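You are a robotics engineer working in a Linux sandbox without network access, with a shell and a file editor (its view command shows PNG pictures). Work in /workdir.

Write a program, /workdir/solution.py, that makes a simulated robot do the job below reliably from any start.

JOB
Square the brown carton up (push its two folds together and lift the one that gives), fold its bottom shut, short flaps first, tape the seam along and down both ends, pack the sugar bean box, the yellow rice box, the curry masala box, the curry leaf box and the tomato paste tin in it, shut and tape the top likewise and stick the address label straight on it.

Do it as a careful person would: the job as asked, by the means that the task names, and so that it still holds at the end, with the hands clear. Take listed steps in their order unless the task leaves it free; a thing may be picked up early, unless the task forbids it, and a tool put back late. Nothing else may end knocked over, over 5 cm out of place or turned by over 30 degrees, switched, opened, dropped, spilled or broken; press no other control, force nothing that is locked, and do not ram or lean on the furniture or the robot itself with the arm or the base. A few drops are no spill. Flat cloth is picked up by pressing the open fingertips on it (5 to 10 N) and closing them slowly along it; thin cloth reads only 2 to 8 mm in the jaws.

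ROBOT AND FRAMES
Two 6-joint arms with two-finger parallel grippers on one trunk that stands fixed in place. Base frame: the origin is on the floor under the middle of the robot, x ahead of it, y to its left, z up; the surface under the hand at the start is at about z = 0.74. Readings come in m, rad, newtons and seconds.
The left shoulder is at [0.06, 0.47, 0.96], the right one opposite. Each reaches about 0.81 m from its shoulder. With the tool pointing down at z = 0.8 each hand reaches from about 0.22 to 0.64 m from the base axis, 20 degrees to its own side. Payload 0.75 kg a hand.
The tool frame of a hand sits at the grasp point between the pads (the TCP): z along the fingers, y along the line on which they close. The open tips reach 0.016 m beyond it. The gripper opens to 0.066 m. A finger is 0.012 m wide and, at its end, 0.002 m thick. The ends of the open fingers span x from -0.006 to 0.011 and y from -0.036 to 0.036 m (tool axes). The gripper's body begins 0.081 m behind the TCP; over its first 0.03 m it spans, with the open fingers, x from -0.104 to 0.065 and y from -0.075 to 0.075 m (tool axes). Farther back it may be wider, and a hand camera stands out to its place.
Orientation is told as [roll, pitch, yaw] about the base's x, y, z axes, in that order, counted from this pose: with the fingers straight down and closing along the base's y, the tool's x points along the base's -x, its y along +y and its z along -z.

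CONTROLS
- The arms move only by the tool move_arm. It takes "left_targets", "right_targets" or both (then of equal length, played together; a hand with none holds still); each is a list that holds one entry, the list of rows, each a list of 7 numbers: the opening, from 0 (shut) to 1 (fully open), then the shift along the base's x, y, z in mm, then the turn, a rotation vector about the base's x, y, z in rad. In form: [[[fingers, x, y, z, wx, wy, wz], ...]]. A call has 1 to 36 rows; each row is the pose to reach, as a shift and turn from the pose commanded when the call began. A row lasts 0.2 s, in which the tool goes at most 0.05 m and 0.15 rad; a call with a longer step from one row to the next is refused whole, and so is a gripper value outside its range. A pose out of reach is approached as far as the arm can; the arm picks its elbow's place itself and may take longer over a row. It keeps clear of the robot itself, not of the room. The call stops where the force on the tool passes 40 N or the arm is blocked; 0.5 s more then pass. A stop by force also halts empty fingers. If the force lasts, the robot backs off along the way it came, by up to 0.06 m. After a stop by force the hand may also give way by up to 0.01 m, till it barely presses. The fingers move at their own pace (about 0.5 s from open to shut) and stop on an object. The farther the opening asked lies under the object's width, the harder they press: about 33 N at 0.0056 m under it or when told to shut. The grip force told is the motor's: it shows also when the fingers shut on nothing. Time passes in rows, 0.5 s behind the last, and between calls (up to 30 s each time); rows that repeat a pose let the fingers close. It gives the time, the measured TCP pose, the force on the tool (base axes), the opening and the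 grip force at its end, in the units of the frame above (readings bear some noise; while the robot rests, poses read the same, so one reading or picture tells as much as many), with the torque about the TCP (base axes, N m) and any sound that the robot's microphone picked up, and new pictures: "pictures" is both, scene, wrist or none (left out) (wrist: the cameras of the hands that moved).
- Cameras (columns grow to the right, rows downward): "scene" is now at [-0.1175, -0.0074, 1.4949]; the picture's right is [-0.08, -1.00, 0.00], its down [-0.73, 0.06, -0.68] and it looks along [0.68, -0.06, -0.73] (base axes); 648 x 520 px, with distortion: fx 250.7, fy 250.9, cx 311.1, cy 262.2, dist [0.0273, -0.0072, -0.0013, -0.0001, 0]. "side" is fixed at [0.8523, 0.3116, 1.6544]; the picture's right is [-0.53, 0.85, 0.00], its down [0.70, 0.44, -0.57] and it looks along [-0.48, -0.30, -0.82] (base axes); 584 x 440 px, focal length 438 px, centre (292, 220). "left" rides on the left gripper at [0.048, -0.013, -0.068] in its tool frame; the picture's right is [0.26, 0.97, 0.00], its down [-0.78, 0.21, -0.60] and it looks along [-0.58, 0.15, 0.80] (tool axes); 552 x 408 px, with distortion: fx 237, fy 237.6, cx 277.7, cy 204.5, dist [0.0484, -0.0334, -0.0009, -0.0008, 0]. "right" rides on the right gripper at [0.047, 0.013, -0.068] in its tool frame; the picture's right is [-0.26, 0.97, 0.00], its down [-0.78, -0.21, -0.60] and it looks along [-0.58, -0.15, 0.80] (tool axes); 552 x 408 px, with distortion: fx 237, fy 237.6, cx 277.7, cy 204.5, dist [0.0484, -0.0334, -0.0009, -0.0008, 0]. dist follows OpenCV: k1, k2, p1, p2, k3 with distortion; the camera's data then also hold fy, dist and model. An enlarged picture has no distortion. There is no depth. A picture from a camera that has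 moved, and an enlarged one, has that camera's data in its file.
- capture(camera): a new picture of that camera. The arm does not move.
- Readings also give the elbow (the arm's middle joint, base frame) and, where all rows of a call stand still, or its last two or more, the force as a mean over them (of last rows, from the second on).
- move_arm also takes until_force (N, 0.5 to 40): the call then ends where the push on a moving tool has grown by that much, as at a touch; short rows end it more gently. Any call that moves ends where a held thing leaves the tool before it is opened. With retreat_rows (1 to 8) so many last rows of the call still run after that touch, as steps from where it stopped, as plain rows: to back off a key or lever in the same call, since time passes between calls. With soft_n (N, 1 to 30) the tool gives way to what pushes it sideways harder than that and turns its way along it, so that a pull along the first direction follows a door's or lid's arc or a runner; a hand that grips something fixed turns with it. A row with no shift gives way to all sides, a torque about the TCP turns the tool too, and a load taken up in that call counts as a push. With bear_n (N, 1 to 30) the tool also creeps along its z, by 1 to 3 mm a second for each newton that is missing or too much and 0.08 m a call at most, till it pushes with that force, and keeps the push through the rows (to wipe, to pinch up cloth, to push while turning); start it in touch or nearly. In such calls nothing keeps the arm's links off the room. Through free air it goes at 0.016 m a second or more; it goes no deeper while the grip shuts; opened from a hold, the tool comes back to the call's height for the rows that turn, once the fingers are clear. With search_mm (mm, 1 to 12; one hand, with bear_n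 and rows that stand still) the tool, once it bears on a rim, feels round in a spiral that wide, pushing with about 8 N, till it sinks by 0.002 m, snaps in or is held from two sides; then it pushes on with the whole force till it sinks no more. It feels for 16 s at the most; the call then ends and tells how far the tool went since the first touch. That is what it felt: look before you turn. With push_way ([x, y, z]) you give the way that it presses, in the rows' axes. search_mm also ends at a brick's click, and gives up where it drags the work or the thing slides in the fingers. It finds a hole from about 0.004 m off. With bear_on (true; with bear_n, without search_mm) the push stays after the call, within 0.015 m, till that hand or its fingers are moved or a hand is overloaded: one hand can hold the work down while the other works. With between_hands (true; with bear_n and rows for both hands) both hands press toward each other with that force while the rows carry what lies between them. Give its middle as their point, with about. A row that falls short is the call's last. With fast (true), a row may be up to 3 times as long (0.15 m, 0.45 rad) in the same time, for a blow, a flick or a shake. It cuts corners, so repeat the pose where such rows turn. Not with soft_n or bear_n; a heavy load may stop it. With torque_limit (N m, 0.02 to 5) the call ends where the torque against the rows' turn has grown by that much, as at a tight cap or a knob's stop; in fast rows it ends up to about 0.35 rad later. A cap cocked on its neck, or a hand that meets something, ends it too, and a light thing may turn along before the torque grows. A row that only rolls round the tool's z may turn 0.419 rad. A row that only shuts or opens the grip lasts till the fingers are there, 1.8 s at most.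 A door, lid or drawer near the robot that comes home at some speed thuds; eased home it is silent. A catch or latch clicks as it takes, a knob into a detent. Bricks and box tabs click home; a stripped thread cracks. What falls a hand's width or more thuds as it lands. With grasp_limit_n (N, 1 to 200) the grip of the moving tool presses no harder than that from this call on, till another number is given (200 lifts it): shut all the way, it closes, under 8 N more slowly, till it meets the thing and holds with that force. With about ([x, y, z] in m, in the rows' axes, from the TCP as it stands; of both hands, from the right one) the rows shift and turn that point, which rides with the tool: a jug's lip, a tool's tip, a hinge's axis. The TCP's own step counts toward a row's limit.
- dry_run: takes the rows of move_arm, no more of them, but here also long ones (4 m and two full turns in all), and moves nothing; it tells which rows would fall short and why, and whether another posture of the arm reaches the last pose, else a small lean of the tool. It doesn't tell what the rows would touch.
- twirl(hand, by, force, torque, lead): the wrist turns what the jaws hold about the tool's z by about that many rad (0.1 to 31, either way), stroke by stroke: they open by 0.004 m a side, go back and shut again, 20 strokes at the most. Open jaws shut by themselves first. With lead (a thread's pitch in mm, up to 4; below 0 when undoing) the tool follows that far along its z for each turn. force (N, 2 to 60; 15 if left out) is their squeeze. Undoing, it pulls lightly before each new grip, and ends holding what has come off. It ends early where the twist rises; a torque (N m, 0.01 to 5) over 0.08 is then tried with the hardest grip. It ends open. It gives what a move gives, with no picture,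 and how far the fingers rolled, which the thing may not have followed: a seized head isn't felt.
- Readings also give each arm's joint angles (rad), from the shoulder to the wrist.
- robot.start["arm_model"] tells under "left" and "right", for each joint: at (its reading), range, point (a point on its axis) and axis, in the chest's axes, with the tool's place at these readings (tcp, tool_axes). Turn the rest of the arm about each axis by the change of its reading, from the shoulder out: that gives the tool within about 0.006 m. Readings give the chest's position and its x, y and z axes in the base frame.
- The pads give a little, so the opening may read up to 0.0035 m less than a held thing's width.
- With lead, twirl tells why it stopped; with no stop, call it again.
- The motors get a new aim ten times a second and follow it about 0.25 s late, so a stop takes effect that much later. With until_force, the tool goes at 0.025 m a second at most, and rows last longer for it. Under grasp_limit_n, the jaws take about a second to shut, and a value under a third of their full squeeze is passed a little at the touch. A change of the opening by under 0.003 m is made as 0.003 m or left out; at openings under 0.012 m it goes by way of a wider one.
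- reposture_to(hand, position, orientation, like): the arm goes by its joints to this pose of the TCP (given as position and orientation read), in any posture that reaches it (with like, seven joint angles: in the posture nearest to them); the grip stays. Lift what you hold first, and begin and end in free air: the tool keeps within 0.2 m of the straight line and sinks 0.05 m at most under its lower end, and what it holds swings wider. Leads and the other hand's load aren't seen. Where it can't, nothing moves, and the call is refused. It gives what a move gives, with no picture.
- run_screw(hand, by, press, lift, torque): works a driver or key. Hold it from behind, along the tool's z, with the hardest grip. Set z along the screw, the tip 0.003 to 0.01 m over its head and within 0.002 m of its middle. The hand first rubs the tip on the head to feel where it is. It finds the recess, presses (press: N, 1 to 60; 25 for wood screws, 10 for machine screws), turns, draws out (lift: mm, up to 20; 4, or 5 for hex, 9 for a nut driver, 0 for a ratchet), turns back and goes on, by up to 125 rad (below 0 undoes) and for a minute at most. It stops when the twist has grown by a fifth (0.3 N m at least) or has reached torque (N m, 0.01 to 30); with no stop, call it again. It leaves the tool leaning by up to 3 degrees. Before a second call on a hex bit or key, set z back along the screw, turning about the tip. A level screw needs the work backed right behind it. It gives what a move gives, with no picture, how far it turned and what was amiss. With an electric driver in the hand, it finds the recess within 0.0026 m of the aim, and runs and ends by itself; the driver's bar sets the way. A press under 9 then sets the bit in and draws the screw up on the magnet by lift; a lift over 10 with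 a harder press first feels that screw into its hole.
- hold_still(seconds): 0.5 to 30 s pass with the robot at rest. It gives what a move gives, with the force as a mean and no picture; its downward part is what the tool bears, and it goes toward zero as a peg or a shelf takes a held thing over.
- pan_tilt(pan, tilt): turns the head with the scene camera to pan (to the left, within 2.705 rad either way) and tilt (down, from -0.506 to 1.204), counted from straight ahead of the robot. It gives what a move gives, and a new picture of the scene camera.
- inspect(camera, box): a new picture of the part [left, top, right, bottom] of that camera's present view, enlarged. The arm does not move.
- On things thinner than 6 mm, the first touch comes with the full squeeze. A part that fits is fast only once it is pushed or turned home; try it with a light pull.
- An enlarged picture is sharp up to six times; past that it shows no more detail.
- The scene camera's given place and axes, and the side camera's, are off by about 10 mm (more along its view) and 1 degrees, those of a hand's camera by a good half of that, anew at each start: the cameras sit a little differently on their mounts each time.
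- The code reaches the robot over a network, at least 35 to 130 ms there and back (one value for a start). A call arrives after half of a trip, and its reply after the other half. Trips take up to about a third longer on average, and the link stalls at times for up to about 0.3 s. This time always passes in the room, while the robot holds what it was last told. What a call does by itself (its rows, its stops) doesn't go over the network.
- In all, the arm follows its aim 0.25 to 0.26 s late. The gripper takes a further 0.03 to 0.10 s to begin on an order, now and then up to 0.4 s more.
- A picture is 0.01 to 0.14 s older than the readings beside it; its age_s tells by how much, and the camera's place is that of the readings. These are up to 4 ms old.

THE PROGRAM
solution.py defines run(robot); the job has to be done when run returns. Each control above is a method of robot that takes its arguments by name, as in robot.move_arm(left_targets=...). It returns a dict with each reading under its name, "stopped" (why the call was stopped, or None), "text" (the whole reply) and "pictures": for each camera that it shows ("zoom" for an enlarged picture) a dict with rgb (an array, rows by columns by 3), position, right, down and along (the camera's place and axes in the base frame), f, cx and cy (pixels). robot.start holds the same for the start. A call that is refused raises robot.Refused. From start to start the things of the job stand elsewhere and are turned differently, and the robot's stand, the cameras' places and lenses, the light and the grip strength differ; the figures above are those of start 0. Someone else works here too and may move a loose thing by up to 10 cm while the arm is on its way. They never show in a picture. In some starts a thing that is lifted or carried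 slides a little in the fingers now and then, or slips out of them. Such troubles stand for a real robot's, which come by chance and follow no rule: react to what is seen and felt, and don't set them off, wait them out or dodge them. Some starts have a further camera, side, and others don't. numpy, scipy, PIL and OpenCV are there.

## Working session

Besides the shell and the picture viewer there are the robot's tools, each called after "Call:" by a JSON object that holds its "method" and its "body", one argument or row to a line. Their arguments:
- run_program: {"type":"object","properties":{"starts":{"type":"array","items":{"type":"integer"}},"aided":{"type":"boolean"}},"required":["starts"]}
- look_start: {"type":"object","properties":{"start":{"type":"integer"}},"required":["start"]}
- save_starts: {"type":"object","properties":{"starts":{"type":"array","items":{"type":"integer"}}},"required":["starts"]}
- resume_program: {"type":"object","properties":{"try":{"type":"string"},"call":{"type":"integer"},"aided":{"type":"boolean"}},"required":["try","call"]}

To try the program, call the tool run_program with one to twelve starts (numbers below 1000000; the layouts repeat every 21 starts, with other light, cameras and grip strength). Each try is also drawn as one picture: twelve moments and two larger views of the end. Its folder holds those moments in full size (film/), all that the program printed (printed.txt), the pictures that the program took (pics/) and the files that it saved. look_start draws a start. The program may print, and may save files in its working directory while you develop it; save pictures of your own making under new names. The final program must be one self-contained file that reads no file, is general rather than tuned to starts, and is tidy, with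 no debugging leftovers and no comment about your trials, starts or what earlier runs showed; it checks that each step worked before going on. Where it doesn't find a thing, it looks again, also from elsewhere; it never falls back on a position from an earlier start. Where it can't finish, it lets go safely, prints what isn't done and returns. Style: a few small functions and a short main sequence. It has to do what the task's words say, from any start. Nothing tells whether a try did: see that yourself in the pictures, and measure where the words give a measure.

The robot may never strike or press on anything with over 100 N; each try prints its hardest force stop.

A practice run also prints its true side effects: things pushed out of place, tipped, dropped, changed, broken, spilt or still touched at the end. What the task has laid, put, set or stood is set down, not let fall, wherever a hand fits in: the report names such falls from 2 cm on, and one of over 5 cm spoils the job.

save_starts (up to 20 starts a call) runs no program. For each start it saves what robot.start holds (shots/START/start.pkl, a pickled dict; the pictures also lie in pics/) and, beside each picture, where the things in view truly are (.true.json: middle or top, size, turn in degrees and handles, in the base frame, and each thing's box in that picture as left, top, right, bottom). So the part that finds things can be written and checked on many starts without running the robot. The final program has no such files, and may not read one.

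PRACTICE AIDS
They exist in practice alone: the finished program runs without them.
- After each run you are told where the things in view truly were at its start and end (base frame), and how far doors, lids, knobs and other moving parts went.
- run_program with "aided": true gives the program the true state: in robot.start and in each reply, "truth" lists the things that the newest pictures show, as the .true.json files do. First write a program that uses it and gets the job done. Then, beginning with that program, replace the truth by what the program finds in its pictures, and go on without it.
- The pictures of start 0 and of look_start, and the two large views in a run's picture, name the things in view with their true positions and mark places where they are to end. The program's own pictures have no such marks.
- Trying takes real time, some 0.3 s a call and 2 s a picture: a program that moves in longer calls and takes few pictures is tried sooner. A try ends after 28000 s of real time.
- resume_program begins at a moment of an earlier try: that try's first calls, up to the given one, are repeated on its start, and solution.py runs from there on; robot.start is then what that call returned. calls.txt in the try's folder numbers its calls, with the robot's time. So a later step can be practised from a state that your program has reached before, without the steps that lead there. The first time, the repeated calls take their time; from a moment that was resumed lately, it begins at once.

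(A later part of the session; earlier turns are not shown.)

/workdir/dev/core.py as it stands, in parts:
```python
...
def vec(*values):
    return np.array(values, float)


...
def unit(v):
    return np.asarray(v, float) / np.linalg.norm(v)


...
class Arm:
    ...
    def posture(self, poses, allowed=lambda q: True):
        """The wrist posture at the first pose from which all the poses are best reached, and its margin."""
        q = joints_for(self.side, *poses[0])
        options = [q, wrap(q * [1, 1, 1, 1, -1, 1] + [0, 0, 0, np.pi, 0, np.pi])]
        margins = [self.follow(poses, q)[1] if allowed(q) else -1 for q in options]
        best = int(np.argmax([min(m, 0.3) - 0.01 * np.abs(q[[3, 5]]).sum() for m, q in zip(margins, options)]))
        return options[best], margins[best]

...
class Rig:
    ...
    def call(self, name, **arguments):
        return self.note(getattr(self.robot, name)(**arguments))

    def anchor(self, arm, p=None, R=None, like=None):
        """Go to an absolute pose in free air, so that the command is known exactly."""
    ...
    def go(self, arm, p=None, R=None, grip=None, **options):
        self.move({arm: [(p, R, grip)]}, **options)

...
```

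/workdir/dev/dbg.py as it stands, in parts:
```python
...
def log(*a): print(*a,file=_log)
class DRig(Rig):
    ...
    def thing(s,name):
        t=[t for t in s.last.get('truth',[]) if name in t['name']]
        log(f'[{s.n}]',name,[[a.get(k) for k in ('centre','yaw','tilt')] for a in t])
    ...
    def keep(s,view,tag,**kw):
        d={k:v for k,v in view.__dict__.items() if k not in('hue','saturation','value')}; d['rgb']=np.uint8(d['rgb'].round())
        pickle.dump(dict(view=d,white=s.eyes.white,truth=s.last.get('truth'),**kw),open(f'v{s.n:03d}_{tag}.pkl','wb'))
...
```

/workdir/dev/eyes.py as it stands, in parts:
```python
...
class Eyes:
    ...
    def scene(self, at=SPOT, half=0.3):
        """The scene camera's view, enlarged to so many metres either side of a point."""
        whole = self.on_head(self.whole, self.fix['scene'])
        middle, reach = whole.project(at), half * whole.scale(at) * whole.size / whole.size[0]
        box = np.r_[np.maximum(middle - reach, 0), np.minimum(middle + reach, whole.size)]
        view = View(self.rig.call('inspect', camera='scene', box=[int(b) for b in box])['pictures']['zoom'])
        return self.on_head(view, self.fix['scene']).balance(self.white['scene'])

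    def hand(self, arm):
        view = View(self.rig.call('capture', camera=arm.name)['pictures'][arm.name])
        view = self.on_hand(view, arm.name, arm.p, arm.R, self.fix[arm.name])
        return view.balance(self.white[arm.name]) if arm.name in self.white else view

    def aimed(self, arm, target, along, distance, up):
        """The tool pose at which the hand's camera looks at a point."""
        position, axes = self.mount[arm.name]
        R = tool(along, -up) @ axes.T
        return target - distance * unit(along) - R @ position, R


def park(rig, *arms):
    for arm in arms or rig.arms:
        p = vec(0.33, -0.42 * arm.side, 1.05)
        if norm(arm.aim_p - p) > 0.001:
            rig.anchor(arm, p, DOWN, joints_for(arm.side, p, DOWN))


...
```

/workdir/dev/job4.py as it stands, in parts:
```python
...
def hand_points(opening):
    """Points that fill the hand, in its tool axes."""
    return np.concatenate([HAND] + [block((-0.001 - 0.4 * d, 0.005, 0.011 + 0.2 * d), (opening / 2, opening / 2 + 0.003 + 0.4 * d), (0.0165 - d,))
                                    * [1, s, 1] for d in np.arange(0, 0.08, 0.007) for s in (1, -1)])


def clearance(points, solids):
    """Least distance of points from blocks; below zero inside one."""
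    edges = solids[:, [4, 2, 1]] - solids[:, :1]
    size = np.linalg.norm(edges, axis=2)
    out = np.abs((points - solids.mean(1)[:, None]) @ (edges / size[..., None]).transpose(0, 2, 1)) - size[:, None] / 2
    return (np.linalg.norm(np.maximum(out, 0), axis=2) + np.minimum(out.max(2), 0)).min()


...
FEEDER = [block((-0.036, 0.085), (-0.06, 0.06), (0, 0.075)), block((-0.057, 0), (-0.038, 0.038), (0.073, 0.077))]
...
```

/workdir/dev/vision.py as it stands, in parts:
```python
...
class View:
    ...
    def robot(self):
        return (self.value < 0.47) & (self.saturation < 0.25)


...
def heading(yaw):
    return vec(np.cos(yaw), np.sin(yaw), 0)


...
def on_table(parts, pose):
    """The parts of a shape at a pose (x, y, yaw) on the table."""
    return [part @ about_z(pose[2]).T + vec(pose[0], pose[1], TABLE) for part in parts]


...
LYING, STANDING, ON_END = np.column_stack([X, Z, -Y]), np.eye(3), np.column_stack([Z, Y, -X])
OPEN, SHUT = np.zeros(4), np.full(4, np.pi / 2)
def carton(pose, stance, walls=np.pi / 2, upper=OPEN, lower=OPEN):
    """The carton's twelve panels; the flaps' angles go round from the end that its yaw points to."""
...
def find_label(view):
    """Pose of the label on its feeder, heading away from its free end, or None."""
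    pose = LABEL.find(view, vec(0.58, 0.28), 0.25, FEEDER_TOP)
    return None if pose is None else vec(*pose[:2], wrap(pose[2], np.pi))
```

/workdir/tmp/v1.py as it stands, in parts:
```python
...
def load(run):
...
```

```bash
cd /workdir && cat dev/job3.py dev/job4.py dev/m.py dev/dbg.py r.sh b.sh l.sh
```

```text
# ---------------------------------------------------------------- turning over

def tip_on_end(rig, box):
    """Hold the upturned carton between the fingertips by its long walls and roll it onto its far end."""
    m, w = box.m, box.w
    press = 0.0

    def holding(arm, degrees, clear, gap=0.0):
        t, (x, y, yaw) = np.radians(degrees), box.pose + (END_POSE - box.pose) * degrees / 90
        Q = about_z(yaw - box.pose[2]) @ rot(w, degrees)
        middle = vec(x, y, TABLE + clear + 0.136 * np.cos(t) + 0.1235 * np.sin(t))
        tip = middle + Q @ (0.03 * m + 0.015 * Z - arm.side * (WIDTH / 2 + CARD + gap - press) * w)
        return by_tip(tip, Q @ camera_up(arm.side * w, m))

    steps = [(0, 0.01)] + [(d, 0.012) for d in range(10, 91, 10)] + [(90, 0)]
    for a in rig.arms:
        rig.reach(a, [holding(a, 0, 0.03, 0.03), holding(a, 0, 0)] + [holding(a, *s) for s in steps], 1.0, height=1.02)
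    rig.move({a: [holding(a, 0, 0, 0.012)] for a in rig.arms}, speed=0.05, free=True)
    rig.settle(*rig.arms)
    for _ in range(5):
        rig.move({a: [holding(a, 0, 0)] for a in rig.arms}, speed=0.03)
        held = np.mean([lag(a, a.side * w) for a in rig.arms])
        log('lag', round(press, 4), round(held, 4), rig.left.force, rig.right.force)
        if held > 0.008:
            break
        press += min(0.0095 - held, 0.006)
    for part in (steps[:4], steps[4:7], steps[7:]):
        rig.move({a: [holding(a, *s) for s in part] for a in rig.arms}, speed=0.1, spin=0.5)
        held = np.mean([lag(a, a.side * w) for a in rig.arms])
        press += np.clip(0.009 - held, -0.002, 0.003)
        rig.snap(); rig.ang(f'{held:.4f}'); rig.show()
    rig.move({a: [holding(a, 90, 0, press + 0.025), holding(a, 90, 0.1, press + 0.04)] for a in rig.arms}, speed=0.08)
    park(rig)


def set_upright(rig, pose):
    """Pinch the long top flaps of the carton that stands on end, roll it onto its bottom and bend those flaps outwards."""
    centre, m = vec(*pose[:2], 0), heading(pose[2])
    w = np.cross(m, Z)

    def holding(arm, degrees, clear, splay):
        share, t = degrees / 90, np.radians(degrees)
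        Q = rot(Z, (90 + TWIST - np.degrees(pose[2])) * share) @ rot(w, degrees)
        middle = centre + (PACKING * [1, 1, 0] - centre) * share + (TABLE + clear + 0.1235 * np.cos(t) + 0.055 * np.sin(t)) * Z
        out = rot(Z, arm.side * splay)
        hinge = 0.0512 * m - arm.side * (WIDTH + CARD) / 2 * w + 0.008 * Z
        return middle + Q @ (hinge + out @ (0.063 * m)), Q @ out @ camera_up(-m - 0.22 * Z, w)

    def ways(arm):
        p, R = holding(arm, 0, 0, 0)
        return ([(p - 0.06 * R[:, 2], R), (p, R)], [holding(arm, d, 0.01, min(8 + d / 3, 28)) for d in range(0, 91, 15)] + [holding(arm, 90, 0, 28)],
                [holding(arm, 90, 0, s) for s in np.linspace(37, 65, 4)])

    for a in rig.arms:
        rig.reach(a, sum(ways(a), []), 0.6)
    rig.move({a: ways(a)[0][1:] for a in rig.arms}, speed=0.06, free=True)
    rig.settle(*rig.arms)
    rig.move({a: [(None, None, 0)] for a in rig.arms}, hold=4)
    rig.show('pinch')
    rig.move({a: ways(a)[1] for a in rig.arms}, speed=0.1, spin=0.5)
    rig.snap(); rig.ang(); rig.show('stood')
    rig.move({a: ways(a)[2] for a in rig.arms}, speed=0.08, spin=0.5)
    rig.snap(); rig.ang(); rig.show('splay')
    rig.call('hold_still', seconds=8)
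    rig.move({a: [holding(a, 90, 0, s) for s in (50, 35)] for a in rig.arms}, speed=0.08, spin=0.5)
    rig.move({a: [(None, None, 0.5)] for a in rig.arms}, hold=2)
    rig.move({a: [(a.aim_p - 0.06 * a.aim_R[:, 2],)] for a in rig.arms}, speed=0.08)
    park(rig)


PACKING = vec(0.39, -0.034, TABLE)
END_POSE = vec(0.405, -0.035, np.radians(170))


# ---------------------------------------------------------------- packing

def lattice(*spans, step=0.013):
    return block(*[np.linspace(a, b, int((b - a) / step) + 2) for a, b in spans])


HAND = np.concatenate([lattice((-0.035, 0.035), (-0.075, 0.075), (-0.105, -0.07)),
                       lattice((-0.104, -0.04), (-0.022, 0.022), (-0.13, -0.081)),
                       lattice((0.035, 0.065), (-0.025, 0.025), (-0.1, -0.06)),
                       lattice((-0.035, 0.035), (-0.035, 0.035), (-0.22, -0.11), step=0.03)])


def hand_points(opening):
    """Points that fill the hand, in its tool axes."""
    return np.concatenate([HAND] + [block((-0.001 - 0.4 * d, 0.005, 0.011 + 0.2 * d), (opening / 2, opening / 2 + 0.003 + 0.4 * d), (0.0165 - d,))
                                    * [1, s, 1] for d in np.arange(0, 0.08, 0.007) for s in (1, -1)])


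def clearance(points, solids):
    """Least distance of points from blocks; below zero inside one."""
    edges = solids[:, [4, 2, 1]] - solids[:, :1]
    size = np.linalg.norm(edges, axis=2)
    out = np.abs((points - solids.mean(1)[:, None]) @ (edges / size[..., None]).transpose(0, 2, 1)) - size[:, None] / 2
    return (np.linalg.norm(np.maximum(out, 0), axis=2) + np.minimum(out.max(2), 0)).min()


def free_way(arm, options, solids, opening, first):
    """(room, poses) of a way down to one of the options: (cost, position, axes, held points in the tool's axes)."""
    hand = hand_points(opening)
    slopes = [0 * X] + [s * heading(a) for s in (0.15, 0.4) for a in np.arange(8) * np.pi / 4]

    def room_at(p, R, points):
        return clearance(p + points @ R.T, solids) if arm.margin(joints_for(arm.side, p, R)) > 0.07 else -1

    ranked = sorted(((min(room_at(p, R, hand), 0.01), cost, p, R, held) for cost, p, R, held in options), key=lambda o: o[1] - o[0])
    best = (-0.02, -1, None)
    for room, cost, p, R, held in ranked[:20]:
        start, points = p - first * R[:, 2], np.r_[hand, held]
        inward = np.cross(Z, vec(0.06, -0.47 * arm.side, 0) - p)
        for lean, slope in itertools.product((0, 12, 24), slopes):
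            way, least = [], room
            for t in np.linspace(0, 1, 13)[1:]:
                if least - cost > best[0] + 0.0005:
                    way.append((start + t * (0.975 - start[2]) * (Z + slope), rot(inward, lean * t) @ R))
                    least = min(least, room_at(*way[-1], points))
            if least - cost > best[0] + 0.0005:
                best = (least - cost, least, [way[-1], (start, R), (p, R)])
    return best[1:]


def leaning(yaw, tilt, roll):
    """Tool axes closing across a heading, leant by tilt towards the heading and rolled about it."""
    a = heading(yaw)
    return rot(a, roll) @ tool(-Z - np.tan(np.radians(tilt)) * a, np.cross(a, Z))


def solid(size, pose, floor=0.0):
    return on_table([block((-size[0] / 2, size[0] / 2), (-size[1] / 2, size[1] / 2), (floor, floor + size[2]))], pose)[0]


def filling(thing, pose):
    """Points that fill a thing on the table."""
    length, width, height = thing.size
    if thing.round:
        return drum(*pose[:2], width / 2, TABLE + np.linspace(0, height, 4))
    return on_table([lattice((-length / 2, length / 2), (-width / 2, width / 2), (0, height))], pose)[0]


def plan_grasp(rig, thing, pose, solids):
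    """(room, way down, arm) for the better hand."""
    options, points = [], filling(thing, pose)
    for yaw, tilt, roll, off in itertools.product(pose[2] + np.radians(range(0, 360, 30 if thing.round else 180)), (10, 2, 18, 26),
                                                  range(-24, 25, 6), (0,) if thing.round else (0, 0.012, -0.012)):
        level = max(0.45 * thing.size[2], 0.004 + 0.036 * np.sin(np.radians(abs(roll))))
        p, R = by_tip(vec(*pose[:2], TABLE + level) + off * heading(yaw), leaning(yaw, tilt, roll))
        options.append((0.0001 * abs(tilt - 10) + 0.00001 * roll ** 2 + 0.2 * abs(off), p, R, (points - p) @ R))
    return max(((*free_way(arm, options, solids, 0.066, 0.55 * thing.size[2] + 0.011), arm) for arm in rig.arms), key=lambda plan: plan[0])


def plan_drop(arm, thing, held, slot, box, solids):
    """(room, way down) to set a held thing crosswise on a point in the carton."""
    options = []
    for way, tilt, roll, off in itertools.product((1, -1), (-4, 3, 10, 17), range(-20, 21, 4), (0, 0.005, -0.005, 0.01, -0.01)):
        R = leaning(box.pose[2] + way * np.pi / 2, tilt, roll)
        points = held @ R.T
        p = slot + off * box.w - vec(*points.mean(0)[:2], points[:, 2].min())
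        options.append((0.3 * (np.ptp(points[:, 2]) - thing.size[2]) + 0.3 * abs(off), p, R, held))
    return free_way(arm, options, solids, min(thing.size[1] + 0.01, 0.066), 0)


FEEDER = [block((-0.036, 0.085), (-0.06, 0.06), (0, 0.075)), block((-0.057, 0), (-0.038, 0.038), (0.073, 0.077))]
GUN = [block((-0.066, 0.245), (-0.05, 0.012), (0, 0.055)), block((0.069, 0.179), (0, 0.082), (0, 0.055))]
STAND = block((-0.3, 0.17), (-0.7, 0.7), (0.6, 0.83))
FLOOR = 0.0075
SLOTS = {SUGAR: (0.058, -0.005, 0, 0), RICE: (-0.012, -0.008, 0, 0.011), MASALA: (0.06, -0.003, 0.042, 0),
         LEAF: (-0.01, 0.026, 0.042, 0.014), TIN: (-0.012, -0.046, 0.042, 0.016)}


class Bench:
    """What lies on the table besides the carton, and the moves that carry the goods."""

    def __init__(self, rig, eyes):
        self.rig, self.eyes = rig, eyes
        self.goods = {}
        for thing in GOODS:
            self.seek(thing)
        self.label = find_label(eyes.scene(vec(0.58, 0.28, 0.8), 0.25))
        self.gun = find_gun(eyes.scene(vec(0.42, -0.36, TABLE), 0.3))

    def views(self, near, half):
        """Views of a place from the head and from a hand, and then of the whole table."""
        rig, eyes = self.rig, self.eyes
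        places = [vec(x, y, TABLE) for y in (0.36, 0.12, -0.36, -0.12) for x in (0.33, 0.56)]
        for stage in ([] if near is None else [vec(*near[:2], TABLE)], places):
            for at in stage:
                yield eyes.scene(at, half), at
            for at in stage:
                arm = rig.left if at[1] > -0.05 else rig.right
                out = unit(at - vec(0.06, -0.47 * arm.side, TABLE))
                poses = [eyes.aimed(arm, at - 0.08 * out, lean * out - Z, 0.4, out) for lean in (0.2, 0.5, 0.8)]
                park(rig, *[a for a in rig.arms if a is not arm])
                rig.sweep(arm, max((joints_for(arm.side, *pose) for pose in poses), key=lambda q: min(arm.margin(q), 0.1)))
                yield eyes.hand(arm), at
            park(rig)

    def seek(self, thing):
        for view, at in self.views(self.goods.get(thing), 0.2):
            pose = thing.find(view, at, 0.2)
            if pose is not None:
                self.goods[thing] = pose
                return pose
        raise Failed(f'the {thing.name} was not found')

    def solids(self, parts, without):
        return np.array([*parts, STAND, *on_table(FEEDER, self.label), *on_table(GUN, self.gun),
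                         *(solid(thing.size, pose) for thing, pose in self.goods.items() if thing is not without)])

    def pick(self, thing, parts):
        """Take a thing off the table; gives the arm, the way it took, and the thing's points in the tool's axes."""
        rig, pose = self.rig, self.seek(thing)
        room, way, arm = plan_grasp(rig, thing, pose, self.solids(parts, thing))
        log(thing.name, pose, arm.name, round(room, 4))
        if room < 0.001:
            raise Failed(f'there is no room to grip the {thing.name}')
        park(rig, *[a for a in rig.arms if a is not arm])
        rig.go(arm, grip=1.0, grasp_limit_n=200)
        rig.sweep(arm, joints_for(arm.side, *way[0]))
        rig.go(arm, *way[1], speed=0.1, free=True)
        view = self.eyes.hand(arm); seen = thing.track(view, pose)
        rig.keep(view, 'hand', pose=pose, name=thing.name); log('  seen', seen, thing.dbg); rig.thing(thing.name)
        if seen is None or norm((seen - pose) * [1, 1, 0.06]) > 0.012:
            rig.go(arm, *way[0])
            raise Failed(f'the {thing.name} was not where it had been seen')
        spin = about_z(seen[2] - pose[2])
        way = [(vec(*seen[:2], 0) + spin @ (p - vec(*pose[:2], 0)), spin @ R) for p, R in way]
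        rig.go(arm, *way[1], speed=0.05)
        rig.settle(arm)
        rig.go(arm, *way[2], speed=0.05)
        rig.show('down', arm)
        if lag(arm, -Z) < 0.007:
            rig.go(arm, grip=0, hold=5, grasp_limit_n=12)
        held = (filling(thing, seen) - arm.p) @ arm.R
        if abs(arm.width - thing.size[1]) > 0.008 or arm.grip:
            rig.move({arm: [(None, None, 1.0)] * 3 + way[1::-1]}, grasp_limit_n=200)
            raise Failed(f'the {thing.name} was not gripped')
        rig.move({arm: way[1::-1]}, speed=0.1)
        return arm, way, held

    def lay(self, arm, thing, way, slide=0 * X):
        """Set the held thing down by a way, after sliding it along just above its place."""
        rig, (p, R) = self.rig, way[-1]
        rig.sweep(arm, joints_for(arm.side, *way[0]))
        rig.go(arm, p + 0.007 * Z, R, speed=0.08, free=True)
        rig.settle(arm)
        rig.move({arm: [(p + slide + 0.005 * Z,), (p + slide - 0.001 * Z,)]}, speed=0.03)
        rig.show('set', arm)
        if abs(arm.width - thing.size[1]) > 0.008:
            raise Failed(f'the {thing.name} slipped')
        rig.go(arm, grip=min((thing.size[1] + 0.009) / 0.066, 1), hold=3, grasp_limit_n=200)
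        rig.move({arm: [(p + slide + 0.03 * Z,), way[0]]}, speed=0.08)
        park(rig, arm)

    def set_aside(self, thing, parts):
        """Move a thing from the working place to free room on the table."""
        arm, way, held = self.pick(thing, parts)
        pose, (p, R), solids = self.goods[thing], way[-1], self.solids([*parts, WORKING_PLACE], thing)
        points = p + np.r_[hand_points(0.066), held] @ R.T
        shifts = [vec(x - pose[0], -arm.side * y - pose[1], 0) for x in np.arange(0.32, 0.6, 0.02) for y in np.arange(0.2, 0.48, 0.02)]
        shift = max((d for d in shifts if all(arm.margin(joints_for(arm.side, p + d + up * Z, R)) > 0.1 for up in (0, 0.2))),
                    key=lambda d: min(clearance(points + d, solids), 0.03) - 0.02 * norm(d))
        self.lay(arm, thing, [(p + shift + 0.2 * Z, R), (p + shift, R)])
        self.goods[thing] = pose + shift


WORKING_PLACE = solid((0.33, 0.25, 0.1), vec(0.354, -0.024, np.radians(160)))


def retry(rig, step, tries=4):
    """Do a step again, from parked arms, if it fails."""
    for left in reversed(range(tries)):
        try:
            return step()
        except Failed as trouble:
            log('RETRY', trouble)
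            if not left:
                raise
            withdraw(rig)


def withdraw(rig):
    for arm in rig.arms:
        rig.go(arm, grip=1.0, hold=2, grasp_limit_n=200)
        if arm.aim_p[2] < 0.97:
            rig.go(arm, vec(*arm.aim_p[:2], 0.98), speed=0.08)
    park(rig)


def clear_place(rig, eyes, bench):
    parts = flat(locate_flat(eyes)[0])
    for thing in GOODS:
        if clearance(filling(thing, bench.goods[thing]), WORKING_PLACE[None]) < 0:
            retry(rig, lambda: bench.set_aside(thing, parts))


def find_open(eyes, guess):
    x = locate(eyes, opened, guess, vec(0.03, 0.03, 0.15, 0.3, 0.3))[0]
    return x


def opened(x):
    return carton(x, STANDING, upper=vec(0, x[3], 0, x[4]), lower=SHUT)


def pack(rig, eyes, bench, x):
    def put_in():
        box, parts = Box(x[:3], FLOOR), opened(x)
        arm, _, held = bench.pick(thing, parts)
        room, way = plan_drop(arm, thing, held, box.at(along, across, up), box, np.array(parts))
        log('drop', round(room, 4))
        bench.lay(arm, thing, way, slide * box.m)
        del bench.goods[thing]

    for thing, (along, across, up, slide) in SLOTS.items():
        retry(rig, put_in)
        x = find_open(eyes, x); box = Box(x[:3], FLOOR)
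    log(*[(t['name'][:12], ((vec(*t['centre']) - box.top) @ np.c_[box.m, box.w, Z]).round(3), t['yaw'], t['tilt']) for t in rig.last.get('truth', []) if t['name'] in [g.name for g in GOODS] and norm(vec(*t['centre']) - box.top) < .13])
    return x


def stages(g):
    eyes=g.eyes; sp=vec(.03,.03,.15); K=g.k
    def see(shape,guess=None): K['box']=locate(eyes,shape,K['box'][:3] if guess is None else guess,sp)[0]; return K['box']
    def tape(box):
        gun=Gun(g,eyes); gun.take(find_gun(eyes.scene(vec(.42,-.36,TABLE),.3))); tape_seam(g,box,gun); gun.put_back()
    def cal(): park(g); calibrate(g,eyes)
    def clear(): g.bench=Bench(g,eyes); log(g.bench.label,g.bench.gun); clear_place(g,eyes,g.bench)
    def square(): K['box']=square_up(g,eyes)
    def stand(): stand_up(g,K['box']); see(lambda x:carton(x,STANDING),np.r_[SPOT[:2],np.radians(160)])
    def bottom():
        fold_short(g,Box(K['box'],.186)); park(g); see(lambda x:carton(x,STANDING,upper=np.radians([95,0,95,0])))
        fold_long(g,Box(K['box'],.186)); park(g); see(lambda x:carton(x,STANDING,upper=np.radians([95,55,95,55])))
    def tape1():
        box=Box(K['box'],.186); hold_shut(g,box); tape(box); see(lambda x:carton(x,STANDING,upper=SHUT))
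        cv2.imwrite('tape1.png',unfold(eyes.scene(box.top,.2),Box(K['box'],.186)))
    def flip():
        tip_on_end(g,Box(K['box'],.186)); set_upright(g,see(lambda x:carton(x,ON_END,upper=SHUT),END_POSE))
        K['box']=find_open(eyes,np.r_[PACKING[:2],np.radians([160,-35,-35])])
    def packing(): K['box']=pack(g,eyes,g.bench,K['box'])
    def top(): fold_top(g,Box(K['box'][:3],.1025),np.degrees(K['box'][[4,3]]))
    def tape2():
        box=Box(K['box'][:3],.1025); tape(box); see(lambda x:carton(x,STANDING,upper=SHUT,lower=SHUT))
        cv2.imwrite('tape2.png',unfold(eyes.scene(box.top,.2),Box(K['box'],.1025)))
    return [cal,clear,square,stand,bottom,tape1,flip,packing,top,tape2]
def go(robot,ck=None,until=None):
    g=DRig(robot,ck); S=stages(g); names=[f.__name__ for f in S]
    for f in S[names.index(g.k['stage'])+1 if ck else 0:]:
        try: f()
        except (Failed,robot.Refused) as e:
            import traceback; log('FAILED',f.__name__,repr(e),*[f'{t.name}:{t.lineno}' for t in traceback.extract_tb(e.__traceback__)[1:-2]]); g.show(); g.snap(); g.ang(); return g
        g.k['stage']=f.__name__; g.save()
        if f.__name__==until: break
    return g
# ---- development helpers
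import pickle, os
from scipy.optimize import least_squares
np.set_printoptions(precision=4, suppress=True, linewidth=200)
_log=open('log.txt','w',buffering=1)
def log(*a): print(*a,file=_log)
class DRig(Rig):
    def __init__(s,robot,ck=None):
        s.T={}; s.n=0; s.k={}; s.eyes=None
        Rig.__init__(s,robot)
        if ck:
            d=pickle.load(open('/workdir/runs/'+ck+'.pkl','rb')); e=d.pop('eyes',None); d.pop('cams',None)
            s.left.__dict__.update(d.pop('left')); s.right.__dict__.update(d.pop('right')); s.__dict__.update(d)
            if e:
                s.eyes=Eyes.__new__(Eyes); s.eyes.__dict__.update(e); s.eyes.rig=s; v=View.__new__(View); v.__dict__.update(e['whole']); s.eyes.whole=v
            if 'goods' in s.k:
                b=s.bench=Bench.__new__(Bench); b.rig,b.eyes,b.label,b.gun=s,s.eyes,s.k['label'],s.k['gun']; b.goods={t:s.k['goods'][t.name] for t in GOODS if t.name in s.k['goods']}
        else: s.eyes=Eyes(s)
    def note(s,r):
        s.last=r; s.t=r.get('t',getattr(s,'t',0))
        for t in r.get('truth') or []: s.T[t['name'].replace('brown carton ','')]=t
        if r.get('stopped'): log(f'[{s.n}]  STOP',r['stopped'][:130])
        extra=[l for l in r['text'].split('\n') if not l.startswith(('left_','right_','t:','chest','head','left joints','right joints','stop')) and 'times; it' not in l and l and l!='taken']
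        if extra: log(f'[{s.n}]  text:',str(extra)[:200])
        return Rig.note(s,r)
    def call(s,name,**kw):
        s.n+=1
        try: return Rig.call(s,name,**kw)
        except s.robot.Refused as e: s.n-=1; log(f'[{s.n}] REFUSED',name,e); raise
    def show(s,tag='',*hs):
        for h in hs or s.arms:
            log(f'[{s.n}] {tag} {h.name[0]} p{np.round(h.p,3)} dp{np.round((h.p-h.aim_p)*1000).astype(int)} dR{np.round(np.degrees(rotvec(h.R@h.aim_R.T)),1)} f{np.round(h.force).astype(int)} w{h.width} q{np.round(h.q,1)}')
    def snap(s,cam='scene'): return s.call('capture',camera=cam)
    def zoom(s,p,half): return s.eyes.scene(p,half)
    def ang(s,tag=''):
        sh=lambda n:''.join(w[0] if w!='back' else 'k' for w in n.split()[2:])
        log(f'[{s.n}]',tag,' '.join(sorted(f"{sh(t['name'])}={t['now']:.0f}" for t in s.last.get('truth',[]) if 'now' in t)),*[(t['centre'],t['yaw'],t['tilt']) for t in s.last.get('truth',[]) if t['name']=='brown carton'])
    def thing(s,name):
        t=[t for t in s.last.get('truth',[]) if name in t['name']]
        log(f'[{s.n}]',name,[[a.get(k) for k in ('centre','yaw','tilt')] for a in t])
    def save(s):
        d=dict(s.__dict__); d.pop('robot'); d.pop('last'); d.pop('arms'); d['left']=s.left.__dict__; d['right']=s.right.__dict__
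        if s.eyes: e=d['eyes']=dict(s.eyes.__dict__); e.pop('rig'); e['whole']={k:v for k,v in s.eyes.whole.__dict__.items() if k!='rgb'}
        b=d.pop('bench',None)
        if b: d['k']=dict(d['k'],goods={t.name:p for t,p in b.goods.items()},label=b.label,gun=b.gun)
        pickle.dump(d,open(f'ck{s.n}.pkl','wb')); log('checkpoint',s.n,s.k.get('stage'),round(s.t))
    def keep(s,view,tag,**kw):
        d={k:v for k,v in view.__dict__.items() if k not in('hue','saturation','value')}; d['rgb']=np.uint8(d['rgb'].round())
        pickle.dump(dict(view=d,white=s.eyes.white,truth=s.last.get('truth'),**kw),open(f'v{s.n:03d}_{tag}.pkl','wb'))
def draw(v,name,parts=None,mask=None):
    im=np.clip(v.rgb*1.2,0,255).astype(np.uint8)[...,::-1].copy()
    if mask is not None: cv2.drawContours(im,cv2.findContours(np.uint8(mask),cv2.RETR_LIST,cv2.CHAIN_APPROX_NONE)[0],-1,(0,255,0),1)
    if parts is not None:
        for p in v.project(outline(v,parts)[0]@np.concatenate(parts)): cv2.circle(im,tuple(int(a) for a in p),1,(255,0,255),-1)
    cv2.imwrite(name+'.png',im)
def unfold(v,box,W=.0005):
    """near wall, top and far wall rectified, with cm ticks"""
    a=np.arange(-.09,.09,W); ims=[]
    for kind,r in (('far',np.arange(-.1,0,W)),('top',np.arange(-.122,.122,W)),('near',np.arange(0,-.1,-W))):
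        A,B=np.meshgrid(a,r)
        P=box.top-A[...,None]*box.w+(B[...,None]*box.m+.0025*Z if kind=='top' else (B[...,None]+.0025)*Z+(.122 if kind=='near' else -.122)*box.m)
        im=np.clip(sample(v.rgb,v.project(P))*1.5,0,255).astype(np.uint8)[...,::-1].copy()
        for k in range(0,len(r),int(round(.01/W))): im[k if kind!='far' else -1-k,:8]=255
        im[0]=(0,255,0); ims.append(im)
    return np.vstack(ims)
def hand_look(g,arm,target,along,dist=.25):
    for up in (Z,-Z,Y,-Y,X,-X):
        p,R=g.eyes.aimed(arm,target,along,dist,up); q,m=arm.posture([(p,R)])
        if m>.05: g.anchor(arm,p,R,q); v=g.eyes.hand(arm); park(g,arm); return v
def side_view(g):
    v=View(g.call('inspect',camera='side',box=[150,60,450,290])['pictures']['zoom']); return v
#!/bin/bash
# r.sh [ck|None] [until]
cd /workdir; ck=${1:-None}; [ $ck != None ] && ck="'$ck'"; printf "def run(robot): go(robot,$ck,'${2:-end}')\n" > dev/f0.py; ./b.sh dev/f0.py
#!/bin/bash
cd /workdir; cat dev/core.py dev/vision.py dev/eyes.py dev/dbg.py dev/job.py dev/job[2-9].py dev/m.py "$@" > solution.py && python3 -m py_compile solution.py
#!/bin/bash
# l.sh [width] [count]
for d in $(ls -d /workdir/runs/* | tail -${2:-1}); do echo $(basename $d) $(date +%H:%M); cut -c1-${1:-170} $d/log.txt; done
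```

```bash
cd /workdir && ls runs/064_start0 | head -50; ls start0/pics; python3 - <<'E'
import json
for n in (0,3):
    import glob
    f=sorted(glob.glob(f'shots/{n}/pics/*scene*.true.json'))[0]
    for t in json.load(open(f)) if isinstance(json.load(open(f)),list) else json.load(open(f))['things']:
        if 'label' in t['name'] or 'feeder' in t['name'] or 'sheet' in t['name'] or 'card' in t['name']: print(n,t)
E
cat tmp/fk.py; cat mont.py crop.py
```

```text
calls.txt
ck424.pkl
ck481.pkl
film
film.png
fit434.png
fit438.png
fit480.png
log.txt
pics
printed.txt
solution.py
tape2.png
v434_gun.pkl
v438_gun.pkl
v480_box.pkl
000_left.json
000_left.png
000_right.json
000_right.png
000_scene.json
000_scene.png
000_side.json
000_side.png
0 {'name': 'address label', 'centre': [0.581, 0.265, 0.815], 'size': [0.076, 0.114, 0.0], 'yaw': -123.0, 'tilt': 0, 'foot_top_z': [0.814, 0.816], 'box': [205, 238, 241, 263]}
3 {'name': 'address label', 'centre': [0.615, 0.319, 0.815], 'size': [0.076, 0.114, 0.0], 'yaw': -59.0, 'tilt': 0, 'foot_top_z': [0.814, 0.816], 'box': [254, 168, 282, 192]}
import json,sys,glob,pickle,os
for f in ('core','vision','eyes','fake','job','job2','job3'):
    if os.path.exists(f'dev/{f}.py'): exec(open(f'dev/{f}.py').read())
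np.set_printoptions(precision=3,suppress=True,linewidth=200)
def truth(n):
    T={t['name']:t for f in glob.glob(f'shots/{n}/pics/*.true.json') for t in json.load(open(f))['things']}
    t=T['brown carton back wall']; a=unit(t['axis']); yaw=np.arctan2(a[0],-a[1]); yaw=wrap(yaw+np.pi/2,np.pi)-np.pi/2; u=heading(yaw)
    T['flat']=np.r_[vec(*t['centre'][:2])-.085*u[:2],yaw]
    return T
def log(*a): pass
Gun.measure=lambda s:1
G=pickle.load(open('tmp/guns.pkl','rb'))
def trial(g,f):
    g.worst=9
    try: f()
    except Failed as e: return 'FAIL'
    return f'{g.worst:5.2f}{g.where[0][0]}'
import sys,glob,cv2,numpy as np,os
# mont.py run pattern cols width
run=sorted(glob.glob('/workdir/runs/*'),key=os.path.getmtime)[-1] if sys.argv[1]=='last' else glob.glob('/workdir/runs/'+sys.argv[1]+'*')[0]
fs=[]
for pat in sys.argv[2].split(','): fs+=sorted(glob.glob(run+'/'+(pat if '/' in pat else 'pics/'+pat)+('' if pat.endswith('g') else '*.png')))
cols=int(sys.argv[3]) if len(sys.argv)>3 else 3; W=int(sys.argv[4]) if len(sys.argv)>4 else 480; H=int(W*.78)
ims=[]
if os.path.exists('/workdir/tmp/m.png'): os.remove('/workdir/tmp/m.png')
for f in fs:
    im=cv2.imread(f)
    if os.environ.get('UP') and os.path.exists(f[:-4]+'.json'):
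        import json; c=json.load(open(f[:-4]+'.json')); c=c.get('camera',c) if isinstance(c.get('camera'),dict) else c
        a=np.degrees(np.arctan2(c['right'][2],-c['down'][2]))
        if abs(a)>8 and abs(c['along'][2])<.9: im=cv2.warpAffine(im,cv2.getRotationMatrix2D((im.shape[1]/2,im.shape[0]/2),a,1),im.shape[1::-1])
    k=min(W/im.shape[1],H/im.shape[0]); im=cv2.resize(im,None,fx=k,fy=k,interpolation=cv2.INTER_AREA)
    g=np.clip(110/max(im.mean(),1),1,1.8); im=np.clip(255*(im/255.)**(1/g**.8),0,255).astype(np.uint8)
    c=np.zeros((H,W,3),np.uint8); c[:im.shape[0],:im.shape[1]]=im[:H,:W]
    cv2.putText(c,os.path.basename(f)[:-4],(3,14),0,.5,(0,255,255),1); ims.append(c)
while len(ims)%cols: ims.append(np.zeros((H,W,3),np.uint8))
cv2.imwrite('/workdir/tmp/m.png',np.vstack([np.hstack(ims[i:i+cols]) for i in range(0,len(ims),cols)])); print(run,len(fs))
import sys,cv2,glob,numpy as np,os
run=sorted(glob.glob('/workdir/runs/*'),key=os.path.getmtime)[-1] if sys.argv[1]=='last' else glob.glob('/workdir/runs/'+sys.argv[1]+'*')[0]
fs=[f for p in sys.argv[2].split(',') for f in sorted(glob.glob(run+'/pics/'+p+'_scene.png'))]; cols=int(sys.argv[3]); k=float(sys.argv[4]) if len(sys.argv)>4 else 2
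ims=[cv2.putText(cv2.resize(np.uint8(255*(cv2.imread(f)[190:350,215:415]/255.)**.75),None,fx=k,fy=k,interpolation=cv2.INTER_CUBIC),os.path.basename(f)[:3],(3,14),0,.5,(0,255,255),1) for f in fs]
while len(ims)%cols: ims.append(ims[0]*0)
cv2.imwrite('/workdir/tmp/m.png',np.vstack([np.hstack(ims[i:i+cols]) for i in range(0,len(ims),cols)]))
```

View /workdir/start0/pics/000_side.png

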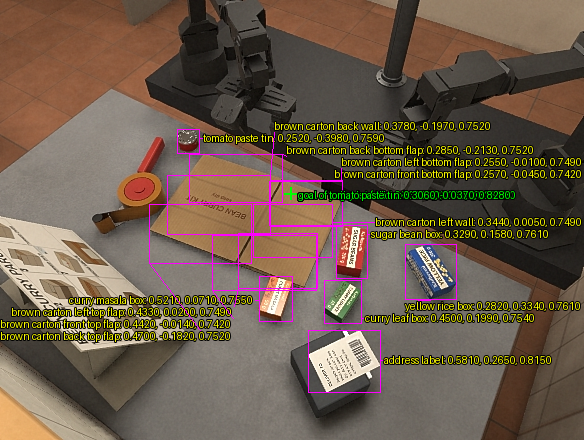

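```bash
cd /workdir && cat > dev/f7.py <<'E'
def run(robot):
    g=DRig(robot,'064_start0/ck481'); eyes=g.eyes
    lab=find_label(eyes.scene(vec(.58,.28,.8),.25)); log(lab); g.thing('label')
    h=heading(lab[2]); s=np.cross(Z,h); c=vec(*lab[:2],.815); e=c-.045*h
    g.call('inspect',camera='side',box=[295,310,405,425])
    for along,d in ((s-.1*Z,.16),(-s-.1*Z,.16),(h-.05*Z,.17),(h+s-.2*Z,.16),(h-.8*s-.3*Z,.16),(.2*h-Z,.16)):
        best=None
        for up in (Z,-Z,s,-s,h,-h):
            if abs(unit(along)@up)>.8: continue
            p,R=eyes.aimed(g.left,e,along,d,up); q,m=g.left.posture([(p,R)])
            low=(p+hand_points(.066)@R.T)[:,2].min()
            room=clearance(p+hand_points(.066)@R.T,np.array(on_table(FEEDER,lab)+carton(g.k['box'],STANDING,upper=SHUT,lower=SHUT)))
            if m>.03 and low>.75 and room>.01: best=(p,R,q); break
        log(along,best is not None)
        if best:
            p,R,q=best
            try:
                g.anchor(g.left,p+.12*Z,R,q); g.go(g.left,p,R,free=True); v=eyes.hand(g.left); g.keep(v,'lab',lab=lab)
                g.go(g.left,p+.12*Z,R); park(g,g.left)
            except (Failed,robot.Refused) as x: log(x); park(g,g.left)
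E
./b.sh dev/f7.py
```

```text
(no output)
```

Call:
{"method": "resume_program", "body": {
  "try": "064_start0",
  "call": 481,
  "aided": true
}}

```text
start 0: the program ran to its end; ended at 845 s after 22 calls; force stops 0; side effects: none; picture: runs/065_start0/film.png
truly, at the start (base frame, m): brown carton middle [0.35, -0.03, 0.742], turned -81.0 degrees; sugar bean box middle [0.329, 0.158, 0.761], turned 20.0 degrees; brown carton inside top [0.306, -0.037, 0.828], turned -81.0 degrees; yellow rice box middle [0.282, 0.334, 0.761], turned -127.0 degrees; curry masala box middle [0.521, 0.071, 0.755], turned 15.0 degrees; curry leaf box middle [0.45, 0.199, 0.754], turned -3.0 degrees; tomato paste tin middle [0.252, -0.398, 0.759], turned -117.0 degrees; address label middle [0.581, 0.265, 0.815], turned -123.0 degrees; brown carton left wall middle [0.344, 0.005, 0.749], turned to 2.0 degrees (shut 90.0, open 0.0); brown carton front bottom flap middle [0.257, -0.045, 0.742], turned to 0.0 degrees (shut 90.0, open 0.0); brown carton left bottom flap middle [0.255, -0.01, 0.749], turned to 0.0 degrees (shut 90.0, open 0.0); brown carton back wall middle [0.378, -0.197, 0.752], turned to 178.0 degrees (shut 90.0, open 0.0); brown carton left top flap middle [0.433, 0.02, 0.749], turned to 0.0 degrees (shut 90.0, open 0.0); brown carton front top flap middle [0.442, -0.014, 0.742], turned to 0.0 degrees (shut 90.0, open 0.0); brown carton back bottom flap middle [0.285, -0.213, 0.752], turned to 0.0 degrees (shut 90.0, open 0.0); brown carton back top flap middle [0.47, -0.182, 0.752], turned to 0.0 degrees (shut 90.0, open 0.0)
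truly, at the end (base frame, m): brown carton middle [0.346, -0.112, 0.792], turned 157.0 degrees; sugar bean box middle [0.309, -0.003, 0.768], turned 72.0 degrees; brown carton inside top [0.38, -0.032, 0.748], turned 157.0 degrees; yellow rice box middle [0.375, -0.036, 0.764], turned -113.0 degrees; curry masala box middle [0.304, -0.002, 0.804], turned 66.0 degrees; curry leaf box middle [0.377, -0.005, 0.799], turned 67.0 degrees; tomato paste tin middle [0.346, -0.074, 0.804], turned -49.0 degrees; address label middle [0.581, 0.265, 0.815], turned -123.0 degrees; red tape gun middle [0.435, -0.389, 0.769], turned 15.0 degrees; brown carton front top flap middle [0.363, -0.072, 0.844], turned to 89.1 degrees (shut 90.0, open 0.0); brown carton front bottom flap middle [0.363, -0.072, 0.742], turned to 90.0 degrees (shut 90.0, open 0.0); brown carton left wall middle [0.489, -0.078, 0.792], turned to 87.9 degrees (shut 90.0, open 0.0); brown carton left top flap middle [0.449, -0.063, 0.839], turned to 90.0 degrees (shut 90.0, open 0.0); brown carton left bottom flap middle [0.449, -0.063, 0.745], turned to 89.7 degrees (shut 90.0, open 0.0); leaflet middle [0.754, -0.259, 0.873], turned -97.0 degrees; label feeder middle [0.603, 0.251, 0.777], turned -123.0 degrees
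truly, parts that move: brown carton left wall turns from 90 (shut) to 0 (open) degrees: 2 at the start, 2 to 87.9 on the way, 87.9 at the end; brown carton front bottom flap turns from 90 (shut) to 0 (open) degrees: 0 at the start, 0 to 90.1 on the way, 90 at the end; brown carton left bottom flap turns from 90 (shut) to 0 (open) degrees: 0 at the start, 0 to 89.9 on the way, 89.7 at the end; brown carton back wall turns from 90 (shut) to 0 (open) degrees: 178 at the start, 92.1 to 178 on the way, 92.1 at the end; brown carton left top flap turns from 90 (shut) to 0 (open) degrees: 0 at the start, 0 to 147.2 on the way, 90 at the end; brown carton front top flap turns from 90 (shut) to 0 (open) degrees: 0 at the start, -32.5 to 90.3 on the way, 89.1 at the end; brown carton back bottom flap turns from 90 (shut) to 0 (open) degrees: 0 at the start, 0 to 90.1 on the way, 90 at the end; brown carton back top flap turns from 90 (shut) to 0 (open) degrees: 0 at the start, -34.5 to 90.3 on the way, 90.3 at the end
```

```bash
cd /workdir && ./l.sh; python3 mont.py last '*zoom,*left' 3 520
```

```text
065_start0 04:12
[ 0.5864  0.27   -0.5641]
[482] label [[[0.581, 0.265, 0.815], -123.0, 0], [[0.603, 0.251, 0.777], -123.0, 0]]
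[ 0.5347  0.8451 -0.1   ] False
[-0.5347 -0.8451 -0.1   ] False
[ 0.8451 -0.5347 -0.05  ] True
[ 1.3797  0.3104 -0.2   ] True
[ 0.4173 -1.2107 -0.3   ] True
[ 0.169  -0.1069 -1.    ] True
/workdir/runs/065_start0 7
```

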